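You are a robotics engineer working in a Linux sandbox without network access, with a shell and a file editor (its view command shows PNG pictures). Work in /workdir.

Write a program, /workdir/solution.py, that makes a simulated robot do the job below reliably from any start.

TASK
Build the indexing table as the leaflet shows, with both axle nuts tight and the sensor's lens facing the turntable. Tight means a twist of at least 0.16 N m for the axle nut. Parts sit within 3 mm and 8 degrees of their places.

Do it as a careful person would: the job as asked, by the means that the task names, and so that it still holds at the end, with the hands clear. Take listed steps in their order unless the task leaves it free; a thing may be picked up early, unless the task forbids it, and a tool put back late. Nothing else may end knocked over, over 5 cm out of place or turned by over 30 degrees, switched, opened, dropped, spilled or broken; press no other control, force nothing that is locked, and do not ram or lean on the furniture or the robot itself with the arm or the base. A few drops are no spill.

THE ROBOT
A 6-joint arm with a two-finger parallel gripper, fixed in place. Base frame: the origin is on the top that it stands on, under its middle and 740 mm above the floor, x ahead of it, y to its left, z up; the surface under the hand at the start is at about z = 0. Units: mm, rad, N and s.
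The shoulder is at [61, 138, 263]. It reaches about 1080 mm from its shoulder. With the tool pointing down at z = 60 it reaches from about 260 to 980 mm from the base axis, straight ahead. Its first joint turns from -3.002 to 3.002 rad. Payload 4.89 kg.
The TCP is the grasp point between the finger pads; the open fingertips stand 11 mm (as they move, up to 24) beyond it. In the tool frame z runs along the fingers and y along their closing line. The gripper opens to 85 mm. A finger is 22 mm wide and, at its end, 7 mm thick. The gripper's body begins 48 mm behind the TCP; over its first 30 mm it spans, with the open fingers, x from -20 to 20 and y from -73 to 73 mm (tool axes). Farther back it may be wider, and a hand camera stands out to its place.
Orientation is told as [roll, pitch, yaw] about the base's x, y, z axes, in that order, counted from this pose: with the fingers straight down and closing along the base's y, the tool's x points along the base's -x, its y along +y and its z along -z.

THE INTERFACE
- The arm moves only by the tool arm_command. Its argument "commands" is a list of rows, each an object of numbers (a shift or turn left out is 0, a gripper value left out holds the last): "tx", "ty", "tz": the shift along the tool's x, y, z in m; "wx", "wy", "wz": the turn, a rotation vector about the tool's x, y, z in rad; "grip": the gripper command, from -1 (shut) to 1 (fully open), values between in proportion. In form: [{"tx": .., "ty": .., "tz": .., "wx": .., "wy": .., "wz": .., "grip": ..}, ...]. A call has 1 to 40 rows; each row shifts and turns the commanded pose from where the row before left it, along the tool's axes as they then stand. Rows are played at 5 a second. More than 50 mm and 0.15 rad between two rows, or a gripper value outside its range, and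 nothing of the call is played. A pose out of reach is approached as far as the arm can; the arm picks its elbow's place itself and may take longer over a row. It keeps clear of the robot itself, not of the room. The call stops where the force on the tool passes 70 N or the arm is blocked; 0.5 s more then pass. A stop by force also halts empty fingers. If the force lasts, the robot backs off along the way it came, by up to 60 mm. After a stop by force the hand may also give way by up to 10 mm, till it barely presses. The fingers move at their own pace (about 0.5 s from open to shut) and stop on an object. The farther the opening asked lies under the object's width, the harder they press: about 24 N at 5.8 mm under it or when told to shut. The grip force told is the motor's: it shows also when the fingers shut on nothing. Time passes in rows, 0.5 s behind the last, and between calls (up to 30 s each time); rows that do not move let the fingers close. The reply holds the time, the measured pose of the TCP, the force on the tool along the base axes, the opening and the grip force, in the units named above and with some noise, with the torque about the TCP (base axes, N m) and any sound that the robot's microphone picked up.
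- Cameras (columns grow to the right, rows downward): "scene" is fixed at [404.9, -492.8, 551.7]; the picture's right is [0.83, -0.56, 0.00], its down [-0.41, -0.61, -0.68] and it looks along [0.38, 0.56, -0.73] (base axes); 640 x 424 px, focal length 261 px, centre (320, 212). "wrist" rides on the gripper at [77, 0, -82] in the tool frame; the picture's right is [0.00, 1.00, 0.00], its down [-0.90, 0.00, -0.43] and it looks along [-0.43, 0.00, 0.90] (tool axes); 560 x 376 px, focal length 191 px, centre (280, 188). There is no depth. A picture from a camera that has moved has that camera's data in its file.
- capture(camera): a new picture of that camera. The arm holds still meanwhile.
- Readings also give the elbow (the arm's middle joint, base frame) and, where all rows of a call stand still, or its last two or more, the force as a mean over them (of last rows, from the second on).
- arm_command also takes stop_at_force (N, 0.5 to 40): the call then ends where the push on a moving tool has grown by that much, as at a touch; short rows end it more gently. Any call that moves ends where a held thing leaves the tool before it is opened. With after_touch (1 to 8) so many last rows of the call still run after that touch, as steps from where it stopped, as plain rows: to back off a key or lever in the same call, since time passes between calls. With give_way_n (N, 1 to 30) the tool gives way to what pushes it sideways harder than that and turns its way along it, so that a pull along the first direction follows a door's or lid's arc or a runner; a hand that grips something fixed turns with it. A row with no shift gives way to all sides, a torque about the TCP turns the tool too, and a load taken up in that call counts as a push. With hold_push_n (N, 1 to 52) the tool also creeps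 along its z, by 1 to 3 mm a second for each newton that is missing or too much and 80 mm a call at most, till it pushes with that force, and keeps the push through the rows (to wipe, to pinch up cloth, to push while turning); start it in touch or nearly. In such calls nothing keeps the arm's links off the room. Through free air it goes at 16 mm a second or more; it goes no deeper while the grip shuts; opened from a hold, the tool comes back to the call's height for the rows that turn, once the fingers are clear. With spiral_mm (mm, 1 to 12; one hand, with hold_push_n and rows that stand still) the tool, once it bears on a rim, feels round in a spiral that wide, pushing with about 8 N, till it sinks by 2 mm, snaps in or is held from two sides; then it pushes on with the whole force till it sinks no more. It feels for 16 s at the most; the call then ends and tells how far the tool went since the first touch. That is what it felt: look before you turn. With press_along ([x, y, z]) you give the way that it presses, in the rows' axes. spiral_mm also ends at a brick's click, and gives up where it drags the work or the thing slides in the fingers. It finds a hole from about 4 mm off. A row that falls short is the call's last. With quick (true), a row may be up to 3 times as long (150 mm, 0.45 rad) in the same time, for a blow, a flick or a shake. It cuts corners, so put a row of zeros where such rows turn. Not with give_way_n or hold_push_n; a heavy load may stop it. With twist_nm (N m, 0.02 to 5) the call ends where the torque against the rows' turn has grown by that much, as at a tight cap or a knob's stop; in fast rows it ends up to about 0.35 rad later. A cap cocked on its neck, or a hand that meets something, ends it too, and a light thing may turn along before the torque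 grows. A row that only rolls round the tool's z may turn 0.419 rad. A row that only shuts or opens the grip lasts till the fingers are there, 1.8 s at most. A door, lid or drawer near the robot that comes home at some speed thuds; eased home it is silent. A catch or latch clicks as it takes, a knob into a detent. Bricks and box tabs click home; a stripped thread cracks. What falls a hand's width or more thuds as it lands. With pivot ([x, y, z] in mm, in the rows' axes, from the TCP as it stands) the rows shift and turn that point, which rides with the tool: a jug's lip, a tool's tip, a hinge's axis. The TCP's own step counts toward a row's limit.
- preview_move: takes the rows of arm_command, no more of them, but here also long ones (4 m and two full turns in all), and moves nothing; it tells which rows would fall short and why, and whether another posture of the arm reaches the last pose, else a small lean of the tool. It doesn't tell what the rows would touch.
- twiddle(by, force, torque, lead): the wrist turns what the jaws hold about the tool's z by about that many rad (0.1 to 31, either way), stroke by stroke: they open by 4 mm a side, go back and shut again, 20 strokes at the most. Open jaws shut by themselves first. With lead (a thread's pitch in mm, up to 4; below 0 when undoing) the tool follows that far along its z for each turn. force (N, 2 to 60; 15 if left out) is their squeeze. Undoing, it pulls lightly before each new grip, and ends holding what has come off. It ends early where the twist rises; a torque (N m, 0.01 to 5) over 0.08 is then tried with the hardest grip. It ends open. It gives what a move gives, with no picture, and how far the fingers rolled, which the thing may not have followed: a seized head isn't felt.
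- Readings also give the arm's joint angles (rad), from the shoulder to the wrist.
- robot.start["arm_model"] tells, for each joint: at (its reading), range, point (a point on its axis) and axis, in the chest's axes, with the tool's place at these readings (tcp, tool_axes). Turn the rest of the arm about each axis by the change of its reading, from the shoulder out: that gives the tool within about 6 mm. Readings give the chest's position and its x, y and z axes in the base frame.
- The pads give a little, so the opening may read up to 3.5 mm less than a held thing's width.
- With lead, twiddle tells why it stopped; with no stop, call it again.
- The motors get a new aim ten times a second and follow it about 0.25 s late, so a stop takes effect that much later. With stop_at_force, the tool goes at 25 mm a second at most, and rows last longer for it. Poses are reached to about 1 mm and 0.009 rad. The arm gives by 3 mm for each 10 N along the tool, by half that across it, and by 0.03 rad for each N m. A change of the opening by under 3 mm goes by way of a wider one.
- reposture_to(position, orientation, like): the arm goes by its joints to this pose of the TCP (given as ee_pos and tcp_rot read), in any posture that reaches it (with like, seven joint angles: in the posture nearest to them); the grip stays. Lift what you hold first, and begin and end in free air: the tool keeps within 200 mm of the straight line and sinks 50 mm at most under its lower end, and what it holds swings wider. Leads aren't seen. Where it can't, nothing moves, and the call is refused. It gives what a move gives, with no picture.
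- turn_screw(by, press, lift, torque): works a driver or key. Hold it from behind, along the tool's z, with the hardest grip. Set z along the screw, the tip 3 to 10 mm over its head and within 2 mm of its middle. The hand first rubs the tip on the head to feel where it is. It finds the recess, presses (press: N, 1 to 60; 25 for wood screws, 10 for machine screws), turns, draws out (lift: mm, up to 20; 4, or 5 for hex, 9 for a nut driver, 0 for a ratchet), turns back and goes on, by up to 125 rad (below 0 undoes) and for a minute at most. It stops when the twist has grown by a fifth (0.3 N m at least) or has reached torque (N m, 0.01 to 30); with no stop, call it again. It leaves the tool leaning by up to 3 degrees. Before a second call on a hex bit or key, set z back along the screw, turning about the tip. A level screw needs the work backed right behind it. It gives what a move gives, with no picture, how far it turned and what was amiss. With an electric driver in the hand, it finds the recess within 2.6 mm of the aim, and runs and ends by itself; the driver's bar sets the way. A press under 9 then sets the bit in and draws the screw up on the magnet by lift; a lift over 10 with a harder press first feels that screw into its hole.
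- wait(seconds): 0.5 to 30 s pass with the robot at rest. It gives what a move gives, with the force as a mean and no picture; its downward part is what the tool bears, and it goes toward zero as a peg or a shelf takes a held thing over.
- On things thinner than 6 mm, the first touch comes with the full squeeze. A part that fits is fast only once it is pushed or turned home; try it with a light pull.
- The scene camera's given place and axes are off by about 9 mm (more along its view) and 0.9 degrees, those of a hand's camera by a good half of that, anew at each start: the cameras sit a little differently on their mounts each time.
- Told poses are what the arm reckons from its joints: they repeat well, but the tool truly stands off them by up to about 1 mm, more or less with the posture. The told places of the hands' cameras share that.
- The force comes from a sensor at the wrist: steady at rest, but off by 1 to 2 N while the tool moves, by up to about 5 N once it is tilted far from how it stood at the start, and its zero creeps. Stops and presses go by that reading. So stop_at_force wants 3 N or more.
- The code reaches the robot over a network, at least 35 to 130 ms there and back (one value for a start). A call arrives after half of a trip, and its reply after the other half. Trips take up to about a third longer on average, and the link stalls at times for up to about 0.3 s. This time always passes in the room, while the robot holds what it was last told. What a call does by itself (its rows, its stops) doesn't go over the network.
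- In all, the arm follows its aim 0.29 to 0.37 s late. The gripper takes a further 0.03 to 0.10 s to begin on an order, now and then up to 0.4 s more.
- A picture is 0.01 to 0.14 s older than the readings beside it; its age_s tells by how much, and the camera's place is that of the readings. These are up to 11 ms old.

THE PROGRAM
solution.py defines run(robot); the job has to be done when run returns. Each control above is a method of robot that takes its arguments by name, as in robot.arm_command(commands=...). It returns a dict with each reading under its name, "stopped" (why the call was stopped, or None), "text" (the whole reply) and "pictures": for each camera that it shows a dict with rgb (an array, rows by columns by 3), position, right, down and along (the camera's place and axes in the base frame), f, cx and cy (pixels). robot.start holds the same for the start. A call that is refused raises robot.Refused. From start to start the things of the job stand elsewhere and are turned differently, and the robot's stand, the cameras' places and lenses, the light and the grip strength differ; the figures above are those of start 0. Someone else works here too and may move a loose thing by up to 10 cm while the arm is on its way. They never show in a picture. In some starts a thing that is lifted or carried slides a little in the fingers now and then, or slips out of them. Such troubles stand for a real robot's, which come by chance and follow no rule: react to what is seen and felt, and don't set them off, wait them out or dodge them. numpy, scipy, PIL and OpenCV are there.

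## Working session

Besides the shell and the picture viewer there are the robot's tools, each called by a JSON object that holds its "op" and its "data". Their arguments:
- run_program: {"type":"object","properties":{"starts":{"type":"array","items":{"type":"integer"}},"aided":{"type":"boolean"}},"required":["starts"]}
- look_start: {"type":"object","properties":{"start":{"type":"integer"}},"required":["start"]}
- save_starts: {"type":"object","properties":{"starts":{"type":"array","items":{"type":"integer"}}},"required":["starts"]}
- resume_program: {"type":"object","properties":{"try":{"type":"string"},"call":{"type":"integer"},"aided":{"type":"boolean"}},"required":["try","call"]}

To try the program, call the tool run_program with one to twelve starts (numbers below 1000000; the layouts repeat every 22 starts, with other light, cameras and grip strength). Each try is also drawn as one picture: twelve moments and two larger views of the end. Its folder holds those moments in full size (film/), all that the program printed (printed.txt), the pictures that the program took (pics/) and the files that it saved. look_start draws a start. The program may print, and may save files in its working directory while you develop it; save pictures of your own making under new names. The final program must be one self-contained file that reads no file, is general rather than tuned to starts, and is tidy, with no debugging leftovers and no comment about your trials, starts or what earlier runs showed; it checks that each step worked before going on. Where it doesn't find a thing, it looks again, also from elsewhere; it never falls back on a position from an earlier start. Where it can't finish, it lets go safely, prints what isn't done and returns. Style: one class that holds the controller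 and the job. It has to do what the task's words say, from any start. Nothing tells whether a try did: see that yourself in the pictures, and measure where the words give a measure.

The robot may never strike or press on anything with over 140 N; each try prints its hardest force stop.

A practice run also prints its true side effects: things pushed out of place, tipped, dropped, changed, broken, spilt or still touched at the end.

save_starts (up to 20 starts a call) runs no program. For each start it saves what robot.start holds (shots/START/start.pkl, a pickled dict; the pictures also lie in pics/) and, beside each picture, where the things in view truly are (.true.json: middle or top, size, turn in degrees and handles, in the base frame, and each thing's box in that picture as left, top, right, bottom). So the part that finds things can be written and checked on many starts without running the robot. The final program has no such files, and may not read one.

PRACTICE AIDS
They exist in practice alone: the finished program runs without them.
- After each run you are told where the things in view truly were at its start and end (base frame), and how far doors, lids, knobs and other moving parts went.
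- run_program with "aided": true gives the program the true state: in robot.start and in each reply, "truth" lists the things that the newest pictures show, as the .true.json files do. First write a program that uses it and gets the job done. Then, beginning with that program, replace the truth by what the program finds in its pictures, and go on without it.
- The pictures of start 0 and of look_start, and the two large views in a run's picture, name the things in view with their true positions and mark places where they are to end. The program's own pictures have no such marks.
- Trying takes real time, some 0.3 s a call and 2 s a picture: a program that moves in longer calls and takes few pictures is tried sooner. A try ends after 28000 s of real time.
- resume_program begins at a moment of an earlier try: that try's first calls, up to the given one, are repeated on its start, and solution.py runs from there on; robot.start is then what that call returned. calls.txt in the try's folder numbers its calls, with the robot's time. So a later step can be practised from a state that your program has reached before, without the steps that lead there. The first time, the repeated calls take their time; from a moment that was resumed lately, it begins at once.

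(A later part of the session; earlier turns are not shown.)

{"op": "run_program", "data": {"starts": [222,223,224,225,226,227,228,229,230,231,232]}}

```text
start 222: the program ran to its end; ended at 910 s after 356 calls; force stops 0; side effects: none; picture: runs/040_start222/film.png
truly, at the start (base frame, mm): indexer base middle [205.0, 480.0, 45.0], turned 90.0 degrees; short spacer middle [318.0, 869.0, 5.0], turned 31.0 degrees; long spacer middle [357.0, 540.0, 9.0], turned -87.0 degrees; drive wheel middle [49.0, 822.0, 24.0], turned 14.0 degrees; star wheel middle [331.0, 251.0, 23.0], turned 121.0 degrees; turntable middle [129.0, 208.0, 10.0], turned 109.0 degrees; hand wheel middle [194.0, 727.0, 7.0], turned -96.0 degrees; workpiece nest middle [408.0, 443.0, 8.0], turned -4.0 degrees; workpiece nest middle [69.0, 362.0, 8.0], turned 51.0 degrees; workpiece nest middle [366.0, 375.0, 8.0], turned -95.0 degrees; workpiece nest middle [405.0, 670.0, 8.0], turned 114.0 degrees; optical sensor middle [67.0, 513.0, 14.0], turned 64.0 degrees; axle nut middle [244.0, 790.0, 7.0], turned -20.0 degrees; axle nut middle [345.0, 790.0, 7.0], turned 157.0 degrees; leaflet middle [-100.0, 433.0, 133.0], turned 92.0 degrees
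truly, at the end (base frame, mm): indexer base middle [205.0, 480.0, 45.0], turned 90.0 degrees; drive wheel middle [205.0, 581.0, 46.0], turned 90.0 degrees; turntable middle [205.0, 470.0, 66.0], turned -180.0 degrees; hand wheel middle [205.0, 570.0, 63.0], turned -90.0 degrees; workpiece nest middle [256.0, 471.0, 70.0], turned -18.0 degrees; workpiece nest middle [205.0, 521.0, 70.0], turned 52.0 degrees; workpiece nest middle [156.0, 470.0, 70.0], turned -80.0 degrees; workpiece nest middle [206.0, 420.0, 70.0], turned 158.0 degrees; optical sensor middle [205.0, 370.0, 76.0], turned 89.0 degrees; axle nut middle [205.0, 470.0, 84.0], turned -24.0 degrees; axle nut middle [205.0, 570.0, 78.0], turned 168.0 degrees; leaflet middle [-100.0, 433.0, 133.0], turned 92.0 degrees
Trying again: the hand wheel is not between the fingers.
Trying again: the hand wheel is no longer where it was.
An axle nut is tight, with a twist of 0.20 N m.
An axle nut is tight, with a twist of 0.22 N m.
Done: the indexing table is built.

start 223: the program ran to its end; ended at 916 s after 353 calls; force stops 0; side effects: none; picture: runs/040_start223/film.png
truly, at the start (base frame, mm): indexer base middle [192.0, 489.0, 45.0], turned 91.0 degrees; short spacer middle [301.0, 318.0, 5.0], turned -163.0 degrees; long spacer middle [359.0, 631.0, 9.0], turned 41.0 degrees; drive wheel middle [73.0, 755.0, 24.0], turned 96.0 degrees; star wheel middle [359.0, 189.0, 23.0], turned 108.0 degrees; turntable middle [141.0, 235.0, 10.0], turned 106.0 degrees; hand wheel middle [190.0, 903.0, 7.0], turned -73.0 degrees; workpiece nest middle [367.0, 457.0, 8.0], turned -110.0 degrees; workpiece nest middle [310.0, 718.0, 8.0], turned 12.0 degrees; workpiece nest middle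 [187.0, 701.0, 8.0], turned 158.0 degrees; workpiece nest middle [376.0, 309.0, 8.0], turned 172.0 degrees; optical sensor middle [60.0, 550.0, 14.0], turned 112.0 degrees; axle nut middle [331.0, 919.0, 7.0], turned -78.0 degrees; axle nut middle [443.0, 786.0, 7.0], turned 99.0 degrees; leaflet middle [-108.0, 383.0, 133.0], turned 93.0 degrees
truly, at the end (base frame, mm): indexer base middle [191.0, 489.0, 45.0], turned 91.0 degrees; drive wheel middle [190.0, 590.0, 46.0], turned 90.0 degrees; turntable middle [191.0, 479.0, 66.0], turned 91.0 degrees; hand wheel middle [190.0, 579.0, 63.0], turned -89.0 degrees; workpiece nest middle [242.0, 479.0, 70.0], turned -125.0 degrees; workpiece nest middle [142.0, 478.0, 70.0], turned -32.0 degrees; workpiece nest middle [191.0, 529.0, 70.0], turned 173.0 degrees; workpiece nest middle [192.0, 429.0, 70.0], turned -158.0 degrees; optical sensor middle [193.0, 379.0, 76.0], turned 91.0 degrees; axle nut middle [190.0, 579.0, 78.0], turned -65.0 degrees; axle nut middle [191.0, 479.0, 84.0], turned 33.0 degrees; leaflet middle [-108.0, 383.0, 133.0], turned 93.0 degrees
Trying again: the nut needs another grip.
An axle nut is tight, with a twist of 0.22 N m.
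An axle nut is tight, with a twist of 0.22 N m.
Trying again: the nest is no longer where it was.
Done: the indexing table is built.

start 224: the program ran to its end; ended at 800 s after 310 calls; force stops 0; side effects: none; picture: runs/040_start224/film.png
truly, at the start (base frame, mm): indexer base middle [218.0, 498.0, 45.0], turned 87.0 degrees; short spacer middle [416.0, 687.0, 5.0], turned -168.0 degrees; long spacer middle [249.0, 668.0, 9.0], turned -32.0 degrees; drive wheel middle [119.0, 835.0, 24.0], turned 16.0 degrees; star wheel middle [335.0, 219.0, 23.0], turned 101.0 degrees; turntable middle [129.0, 226.0, 10.0], turned 111.0 degrees; hand wheel middle [326.0, 775.0, 7.0], turned -142.0 degrees; workpiece nest middle [402.0, 447.0, 8.0], turned -99.0 degrees; workpiece nest middle [351.0, 542.0, 8.0], turned -168.0 degrees; workpiece nest middle [101.0, 687.0, 8.0], turned -179.0 degrees; workpiece nest middle [431.0, 527.0, 8.0], turned -141.0 degrees; optical sensor middle [65.0, 445.0, 14.0], turned -86.0 degrees; axle nut middle [289.0, 892.0, 7.0], turned -8.0 degrees; axle nut middle [339.0, 611.0, 7.0], turned 40.0 degrees; leaflet middle [-80.0, 503.0, 133.0], turned 90.0 degrees
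truly, at the end (base frame, mm): indexer base middle [217.0, 497.0, 45.0], turned 88.0 degrees; drive wheel middle [221.0, 599.0, 46.0], turned 88.0 degrees; turntable middle [216.0, 488.0, 66.0], turned 87.0 degrees; hand wheel middle [220.0, 588.0, 63.0], turned -92.0 degrees; workpiece nest middle [213.0, 438.0, 70.0], turned -87.0 degrees; workpiece nest middle [266.0, 486.0, 70.0], turned 174.0 degrees; workpiece nest middle [219.0, 538.0, 70.0], turned -167.0 degrees; workpiece nest middle [167.0, 491.0, 70.0], turned -142.0 degrees; optical sensor middle [213.0, 388.0, 76.0], turned 87.0 degrees; axle nut middle [221.0, 587.0, 78.0], turned -9.0 degrees; axle nut middle [217.0, 487.0, 84.0], turned 53.0 degrees; leaflet middle [-80.0, 503.0, 133.0], turned 90.0 degrees
An axle nut is tight, with a twist of 0.26 N m.
An axle nut is tight, with a twist of 0.28 N m.
Done: the indexing table is built.

start 225: the program ran to its end; ended at 860 s after 333 calls; force stops 0; side effects: none; picture: runs/040_start225/film.png
truly, at the start (base frame, mm): indexer base middle [104.0, 528.0, 45.0], turned -96.0 degrees; short spacer middle [323.0, 503.0, 5.0], turned -16.0 degrees; long spacer middle [156.0, 883.0, 9.0], turned 100.0 degrees; drive wheel middle [30.0, 856.0, 24.0], turned 172.0 degrees; star wheel middle [245.0, 193.0, 23.0], turned 117.0 degrees; turntable middle [19.0, 231.0, 10.0], turned 102.0 degrees; hand wheel middle [187.0, 741.0, 7.0], turned 1.0 degrees; workpiece nest middle [189.0, 321.0, 8.0], turned -170.0 degrees; workpiece nest middle [-39.0, 537.0, 8.0], turned -49.0 degrees; workpiece nest middle [247.0, 478.0, 8.0], turned -82.0 degrees; workpiece nest middle [302.0, 690.0, 8.0], turned -48.0 degrees; optical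 sensor middle [78.0, 744.0, 14.0], turned -42.0 degrees; axle nut middle [252.0, 590.0, 7.0], turned -43.0 degrees; axle nut middle [249.0, 756.0, 7.0], turned -174.0 degrees
truly, at the end (base frame, mm): indexer base middle [104.0, 528.0, 45.0], turned -96.0 degrees; drive wheel middle [93.0, 427.0, 46.0], turned -96.0 degrees; turntable middle [105.0, 538.0, 66.0], turned 83.0 degrees; hand wheel middle [94.0, 438.0, 63.0], turned 84.0 degrees; workpiece nest middle [98.0, 488.0, 70.0], turned -148.0 degrees; workpiece nest middle [111.0, 587.0, 70.0], turned -26.0 degrees; workpiece nest middle [154.0, 531.0, 70.0], turned -120.0 degrees; workpiece nest middle [55.0, 544.0, 70.0], turned -85.0 degrees; optical sensor middle [115.0, 637.0, 76.0], turned -96.0 degrees; axle nut middle [105.0, 537.0, 84.0], turned -25.0 degrees; axle nut middle [94.0, 438.0, 78.0], turned -156.0 degrees; leaflet middle [-196.0, 432.0, 133.0], turned 92.0 degrees
Trying again: the long spacer is not between the fingers.
Trying again: the long spacer is no longer where it was.
An axle nut is tight, with a twist of 0.22 N m.
An axle nut is tight, with a twist of 0.22 N m.
Done: the indexing table is built.

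start 226: the program ran to its end; ended at 883 s after 334 calls; force stops 0; side effects: none; picture: runs/040_start226/film.png
truly, at the start (base frame, mm): indexer base middle [89.0, 480.0, 45.0], turned 90.0 degrees; short spacer middle [-64.0, 586.0, 5.0], turned -5.0 degrees; long spacer middle [276.0, 788.0, 9.0], turned -179.0 degrees; drive wheel middle [66.0, 699.0, 24.0], turned 6.0 degrees; star wheel middle [242.0, 183.0, 23.0], turned 129.0 degrees; turntable middle [8.0, 198.0, 10.0], turned 92.0 degrees; hand wheel middle [220.0, 824.0, 7.0], turned -44.0 degrees; workpiece nest middle [238.0, 359.0, 8.0], turned 126.0 degrees; workpiece nest middle [302.0, 474.0, 8.0], turned 56.0 degrees; workpiece nest middle [274.0, 650.0, 8.0], turned -155.0 degrees; workpiece nest middle [286.0, 571.0, 8.0], turned -111.0 degrees; optical sensor middle [-43.0, 447.0, 14.0], turned 141.0 degrees; axle nut middle [182.0, 703.0, 7.0], turned -44.0 degrees; axle nut middle [-38.0, 703.0, 7.0], turned 5.0 degrees; leaflet middle [-202.0, 481.0, 133.0], turned 91.0 degrees
truly, at the end (base frame, mm): indexer base middle [88.0, 480.0, 45.0], turned 90.0 degrees; drive wheel middle [89.0, 581.0, 46.0], turned 90.0 degrees; turntable middle [89.0, 470.0, 66.0], turned 90.0 degrees; hand wheel middle [88.0, 570.0, 63.0], turned 0.0 degrees; workpiece nest middle [139.0, 471.0, 70.0], turned 111.0 degrees; workpiece nest middle [89.0, 420.0, 70.0], turned 87.0 degrees; workpiece nest middle [39.0, 469.0, 70.0], turned 161.0 degrees; workpiece nest middle [88.0, 520.0, 70.0], turned -95.0 degrees; optical sensor middle [88.0, 370.0, 76.0], turned 90.0 degrees; axle nut middle [88.0, 470.0, 84.0], turned -35.0 degrees; axle nut middle [89.0, 570.0, 78.0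], turned 1.0 degrees; leaflet middle [-202.0, 481.0, 133.0], turned 91.0 degrees
An axle nut is tight, with a twist of 0.22 N m.
An axle nut is tight, with a twist of 0.20 N m.
Done: the indexing table is built.

start 227: the program ran to its end; ended at 896 s after 333 calls; force stops 0; side effects: none; picture: runs/040_start227/film.png
truly, at the start (base frame, mm): indexer base middle [480.0, 95.0, 45.0], turned 0.0 degrees; short spacer middle [769.0, -28.0, 5.0], turned -129.0 degrees; long spacer middle [677.0, 237.0, 9.0], turned 50.0 degrees; drive wheel middle [815.0, 110.0, 24.0], turned -30.0 degrees; star wheel middle [218.0, -37.0, 23.0], turned -11.0 degrees; turntable middle [230.0, 160.0, 10.0], turned 25.0 degrees; hand wheel middle [762.0, -92.0, 7.0], turned -38.0 degrees; workpiece nest middle [590.0, -33.0, 8.0], turned -167.0 degrees; workpiece nest middle [425.0, -56.0, 8.0], turned 64.0 degrees; workpiece nest middle [506.0, -42.0, 8.0], turned 4.0 degrees; workpiece nest middle [517.0, -117.0, 8.0], turned -36.0 degrees; optical sensor middle [662.0, 144.0, 14.0], turned -154.0 degrees; axle nut middle [825.0, -11.0, 7.0], turned -12.0 degrees; axle nut middle [664.0, -17.0, 7.0], turned 6.0 degrees
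truly, at the end (base frame, mm): indexer base middle [480.0, 95.0, 45.0], turned 0.0 degrees; drive wheel middle [581.0, 95.0, 46.0], turned 0.0 degrees; star wheel middle [470.0, 95.0, 52.0], turned 0.0 degrees; turntable middle [470.0, 95.0, 66.0], turned -1.0 degrees; hand wheel middle [570.0, 95.0, 63.0], turned 0.0 degrees; workpiece nest middle [469.0, 45.0, 70.0], turned -77.0 degrees; workpiece nest middle [470.0, 145.0, 70.0], turned 19.0 degrees; workpiece nest middle [520.0, 95.0, 70.0], turned 34.0 degrees; workpiece nest middle [420.0, 96.0, 70.0], turned 39.0 degrees; optical sensor middle [369.0, 95.0, 76.0], turned -1.0 degrees; axle nut middle [570.0, 95.0, 78.0], turned -9.0 degrees; axle nut middle [470.0, 95.0, 84.0], turned 21.0 degrees; leaflet middle [553.0, 395.0, 133.0], turned 3.0 degrees
Trying again: the short spacer is not between the fingers.
Trying again: the short spacer is no longer where it was.
An axle nut is tight, with a twist of 0.27 N m.
An axle nut is tight, with a twist of 0.28 N m.
Done: the indexing table is built.

start 228: the program ran to its end; ended at 1003 s after 381 calls; force stops 0; side effects: none; picture: runs/040_start228/film.png
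truly, at the start (base frame, mm): indexer base middle [205.0, 480.0, 45.0], turned 90.0 degrees; short spacer middle [397.0, 708.0, 5.0], turned 102.0 degrees; long spacer middle [365.0, 637.0, 9.0], turned -112.0 degrees; drive wheel middle [122.0, 752.0, 24.0], turned 1.0 degrees; star wheel middle [354.0, 198.0, 23.0], turned 119.0 degrees; turntable middle [151.0, 189.0, 10.0], turned 97.0 degrees; hand wheel middle [387.0, 866.0, 7.0], turned -67.0 degrees; workpiece nest middle [384.0, 329.0, 8.0], turned 79.0 degrees; workpiece nest middle [342.0, 444.0, 8.0], turned 117.0 degrees; workpiece nest middle [346.0, 534.0, 8.0], turned 159.0 degrees; workpiece nest middle [315.0, 702.0, 8.0], turned 144.0 degrees; optical sensor middle [92.0, 388.0, 14.0], turned 46.0 degrees; axle nut middle [98.0, 595.0, 7.0], turned 179.0 degrees; axle nut middle [421.0, 465.0, 7.0], turned 150.0 degrees; leaflet middle [-99.0, 478.0, 133.0], turned 96.0 degrees
truly, at the end (base frame, mm): indexer base middle [205.0, 480.0, 45.0], turned 90.0 degrees; drive wheel middle [205.0, 581.0, 46.0], turned 90.0 degrees; star wheel middle [205.0, 470.0, 52.0], turned -180.0 degrees; turntable middle [205.0, 470.0, 66.0], turned 91.0 degrees; hand wheel middle [205.0, 570.0, 63.0], turned -90.0 degrees; workpiece nest middle [205.0, 421.0, 70.0], turned 114.0 degrees; workpiece nest middle [255.0, 471.0, 70.0], turned 119.0 degrees; workpiece nest middle [204.0, 521.0, 70.0], turned 159.0 degrees; workpiece nest middle [155.0, 470.0, 70.0], turned 70.0 degrees; optical sensor middle [205.0, 370.0, 76.0], turned 91.0 degrees; axle nut middle [205.0, 470.0, 84.0], turned -130.0 degrees; axle nut middle [205.0, 570.0, 78.0], turned -142.0 degrees; leaflet middle [-99.0, 478.0, 133.0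], turned 96.0 degrees
Trying again: the star wheel has slipped out of the fingers.
An axle nut is tight, with a twist of 0.21 N m.
An axle nut is tight, with a twist of 0.21 N m.
Done: the indexing table is built.

start 229: the program ran to its end; ended at 875 s after 329 calls; force stops 0; side effects: none; picture: runs/040_start229/film.png
truly, at the start (base frame, mm): indexer base middle [191.0, 477.0, 45.0], turned 89.0 degrees; short spacer middle [301.0, 469.0, 5.0], turned -66.0 degrees; long spacer middle [117.0, 670.0, 9.0], turned -35.0 degrees; drive wheel middle [137.0, 863.0, 24.0], turned 33.0 degrees; star wheel middle [334.0, 233.0, 23.0], turned 127.0 degrees; turntable middle [145.0, 191.0, 10.0], turned 98.0 degrees; hand wheel middle [321.0, 800.0, 7.0], turned 13.0 degrees; workpiece nest middle [437.0, 461.0, 8.0], turned 105.0 degrees; workpiece nest middle [338.0, 370.0, 8.0], turned 76.0 degrees; workpiece nest middle [257.0, 729.0, 8.0], turned -81.0 degrees; workpiece nest middle [416.0, 627.0, 8.0], turned 178.0 degrees; optical sensor middle [42.0, 507.0, 14.0], turned -24.0 degrees; axle nut middle [313.0, 647.0, 7.0], turned 74.0 degrees; axle nut middle [186.0, 664.0, 7.0], turned -164.0 degrees; leaflet middle [-101.0, 467.0, 133.0], turned 89.0 degrees
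truly, at the end (base frame, mm): indexer base middle [190.0, 477.0, 45.0], turned 89.0 degrees; drive wheel middle [192.0, 579.0, 46.0], turned 90.0 degrees; turntable middle [190.0, 468.0, 66.0], turned 89.0 degrees; hand wheel middle [192.0, 568.0, 63.0], turned 0.0 degrees; workpiece nest middle [189.0, 418.0, 70.0], turned -2.0 degrees; workpiece nest middle [240.0, 466.0, 70.0], turned 59.0 degrees; workpiece nest middle [191.0, 518.0, 70.0], turned -67.0 degrees; workpiece nest middle [140.0, 469.0, 70.0], turned 177.0 degrees; optical sensor middle [189.0, 367.0, 76.0], turned 89.0 degrees; axle nut middle [190.0, 467.0, 84.0], turned 76.0 degrees; axle nut middle [192.0, 567.0, 78.0], turned -165.0 degrees; leaflet middle [-101.0, 467.0, 133.0], turned 89.0 degrees
Trying again: the star wheel is not between the fingers.
Trying again: the star wheel is no longer where it was.
An axle nut is tight, with a twist of 0.27 N m.
An axle nut is tight, with a twist of 0.31 N m.
Done: the indexing table is built.

start 230: the program ran to its end; ended at 844 s after 320 calls; force stops 0; side effects: none; picture: runs/040_start230/film.png
truly, at the start (base frame, mm): indexer base middle [503.0, -136.0, 45.0], turned -4.0 degrees; short spacer middle [545.0, 17.0, 5.0], turned 128.0 degrees; long spacer middle [529.0, -260.0, 9.0], turned -78.0 degrees; drive wheel middle [839.0, -34.0, 24.0], turned 53.0 degrees; star wheel middle [241.0, -219.0, 23.0], turned 4.0 degrees; turntable middle [248.0, -23.0, 10.0], turned 14.0 degrees; hand wheel middle [840.0, -214.0, 7.0], turned -20.0 degrees; workpiece nest middle [205.0, -340.0, 8.0], turned 91.0 degrees; workpiece nest middle [627.0, -264.0, 8.0], turned -20.0 degrees; workpiece nest middle [626.0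, 52.0, 8.0], turned -30.0 degrees; workpiece nest middle [384.0, 0.0, 8.0], turned 177.0 degrees; optical sensor middle [703.0, 39.0, 14.0], turned -12.0 degrees; axle nut middle [462.0, -291.0, 7.0], turned -49.0 degrees; axle nut middle [658.0, -332.0, 7.0], turned 79.0 degrees; leaflet middle [405.0, 208.0, 133.0], turned 2.0 degrees
truly, at the end (base frame, mm): indexer base middle [503.0, -135.0, 45.0], turned -4.0 degrees; drive wheel middle [605.0, -143.0, 46.0], turned -5.0 degrees; star wheel middle [493.0, -135.0, 52.0], turned 86.0 degrees; turntable middle [493.0, -135.0, 66.0], turned -4.0 degrees; hand wheel middle [594.0, -142.0, 63.0], turned -5.0 degrees; workpiece nest middle [444.0, -132.0, 70.0], turned 167.0 degrees; workpiece nest middle [543.0, -138.0, 70.0], turned -9.0 degrees; workpiece nest middle [490.0, -185.0, 70.0], turned -93.0 degrees; workpiece nest middle [496.0, -85.0, 70.0], turned 144.0 degrees; optical sensor middle [394.0, -127.0, 76.0], turned -4.0 degrees; axle nut middle [493.0, -134.0, 84.0], turned -28.0 degrees; axle nut middle [593.0, -142.0, 78.0], turned 140.0 degrees; leaflet middle [405.0, 208.0, 133.0], turned 2.0 degrees
An axle nut is tight, with a twist of 0.22 N m.
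An axle nut is tight, with a twist of 0.21 N m.
Done: the indexing table is built.

start 231: the program ran to its end; ended at 831 s after 307 calls; force stops 0; side effects: none; picture: runs/040_start231/film.png
truly, at the start (base frame, mm): indexer base middle [172.0, 485.0, 45.0], turned 91.0 degrees; short spacer middle [301.0, 521.0, 5.0], turned -172.0 degrees; long spacer middle [72.0, 636.0, 9.0], turned 97.0 degrees; drive wheel middle [204.0, 757.0, 24.0], turned -177.0 degrees; star wheel middle [365.0, 253.0, 23.0], turned 101.0 degrees; turntable middle [120.0, 214.0, 10.0], turned 98.0 degrees; hand wheel middle [231.0, 877.0, 7.0], turned 30.0 degrees; workpiece nest middle [419.0, 392.0, 8.0], turned 179.0 degrees; workpiece nest middle [320.0, 598.0, 8.0], turned -149.0 degrees; workpiece nest middle [332.0, 457.0, 8.0], turned 113.0 degrees; workpiece nest middle [395.0, 726.0, 8.0], turned 156.0 degrees; optical sensor middle [52.0, 522.0, 14.0], turned 131.0 degrees; axle nut middle [152.0, 863.0, 7.0], turned -143.0 degrees; axle nut middle [327.0, 696.0, 7.0], turned -144.0 degrees; leaflet middle [-103.0, 504.0, 133.0], turned 95.0 degrees
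truly, at the end (base frame, mm): indexer base middle [172.0, 485.0, 45.0], turned 91.0 degrees; drive wheel middle [170.0, 587.0, 46.0], turned 91.0 degrees; turntable middle [172.0, 475.0, 66.0], turned 92.0 degrees; hand wheel middle [170.0, 575.0, 63.0], turned 1.0 degrees; workpiece nest middle [173.0, 425.0, 70.0], turned -119.0 degrees; workpiece nest middle [170.0, 525.0, 70.0], turned -132.0 degrees; workpiece nest middle [222.0, 477.0, 70.0], turned 115.0 degrees; workpiece nest middle [122.0, 473.0, 70.0], turned 114.0 degrees; optical sensor middle [173.0, 375.0, 76.0], turned 90.0 degrees; axle nut middle [171.0, 575.0, 78.0], turned -158.0 degrees; axle nut middle [172.0, 475.0, 84.0], turned -162.0 degrees; leaflet middle [-103.0, 504.0, 133.0], turned 95.0 degrees
An axle nut is tight, with a twist of 0.25 N m.
An axle nut is tight, with a twist of 0.33 N m.
Done: the indexing table is built.

start 232: the program ran to its end; ended at 906 s after 354 calls; force stops 0; side effects: none; picture: runs/040_start232/film.png
truly, at the start (base frame, mm): indexer base middle [480.0, 95.0, 45.0], turned 0.0 degrees; short spacer middle [727.0, -37.0, 5.0], turned -50.0 degrees; long spacer middle [711.0, -98.0, 9.0], turned 173.0 degrees; drive wheel middle [773.0, 126.0, 24.0], turned 11.0 degrees; star wheel middle [229.0, -24.0, 23.0], turned 7.0 degrees; turntable middle [232.0, 158.0, 10.0], turned 10.0 degrees; hand wheel middle [657.0, -44.0, 7.0], turned -178.0 degrees; workpiece nest middle [398.0, -42.0, 8.0], turned 30.0 degrees; workpiece nest middle [289.0, -137.0, 8.0], turned -106.0 degrees; workpiece nest middle [505.0, -110.0, 8.0], turned 142.0 degrees; workpiece nest middle [505.0, 239.0, 8.0], turned -103.0 degrees; optical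 sensor middle [430.0, 204.0, 14.0], turned 75.0 degrees; axle nut middle [649.0, 30.0, 7.0], turned 142.0 degrees; axle nut middle [505.0, -36.0, 7.0], turned 149.0 degrees; leaflet middle [479.0, 394.0, 133.0], turned 1.0 degrees
truly, at the end (base frame, mm): indexer base middle [480.0, 95.0, 45.0], turned 0.0 degrees; drive wheel middle [581.0, 96.0, 46.0], turned 1.0 degrees; star wheel middle [470.0, 95.0, 52.0], turned 0.0 degrees; turntable middle [470.0, 95.0, 66.0], turned 2.0 degrees; hand wheel middle [570.0, 96.0, 63.0], turned -179.0 degrees; workpiece nest middle [468.0, 145.0, 70.0], turned 18.0 degrees; workpiece nest middle [420.0, 94.0, 70.0], turned -29.0 degrees; workpiece nest middle [472.0, 45.0, 70.0], turned 129.0 degrees; workpiece nest middle [520.0, 97.0, 70.0], turned -131.0 degrees; optical sensor middle [370.0, 95.0, 76.0], turned 1.0 degrees; axle nut middle [570.0, 95.0, 78.0], turned 138.0 degrees; axle nut middle [470.0, 95.0, 84.0], turned -172.0 degrees; leaflet middle [479.0, 394.0, 133.0], turned 1.0 degrees
Trying again: the star wheel is not between the fingers.
Trying again: the star wheel is no longer where it was.
Trying again: the star wheel needs another grip.
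An axle nut is tight, with a twist of 0.21 N m.
An axle nut is tight, with a twist of 0.22 N m.
Done: the indexing table is built.
```

```bash
cd /workdir && cmp solution.py runs/040_start232/solution.py && cmp solution.py runs/039_start211/solution.py && echo same; cat runs/039*/printed.txt runs/040*/printed.txt | sed 's/[0-9]\.[0-9]* N m/X/' | sort | uniq -c | sort -rn; grep -ho '0\.[0-9]* N m' runs/039*/printed.txt runs/040*/printed.txt | sort | sed -n '1p;$p'; grep -l slipped runs/039*/printed.txt runs/040*/printed.txt runs/027*/printed.txt
```

```text
same
     44 An axle nut is tight, with a twist of X.
     22 Done: the indexing table is built.
      4 Trying again: the star wheel is not between the fingers.
      4 Trying again: the star wheel is no longer where it was.
      2 Trying again: the star wheel needs another grip.
      2 Trying again: the short spacer is not between the fingers.
      2 Trying again: the short spacer is no longer where it was.
      2 Trying again: the nest is no longer where it was.
      2 Trying again: the nest has slipped out of the fingers.
      1 Trying again: the turntable has slipped out of the fingers.
      1 Trying again: the star wheel has slipped out of the fingers.
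      1 Trying again: the sensor needs another grip.
      1 Trying again: the nut needs another grip.
      1 Trying again: the nut is no longer where it was.
      1 Trying again: the nut has slipped out of the fingers.
      1 Trying again: the long spacer is not between the fingers.
      1 Trying again: the long spacer is no longer where it was.
      1 Trying again: the hand wheel is not between the fingers.
      1 Trying again: the hand wheel is no longer where it was.
0.19 N m
0.33 N m
runs/039_start214/printed.txt
runs/039_start216/printed.txt
runs/039_start218/printed.txt
runs/040_start228/printed.txt
runs/027_start203/printed.txt
runs/027_start208/printed.txt
```

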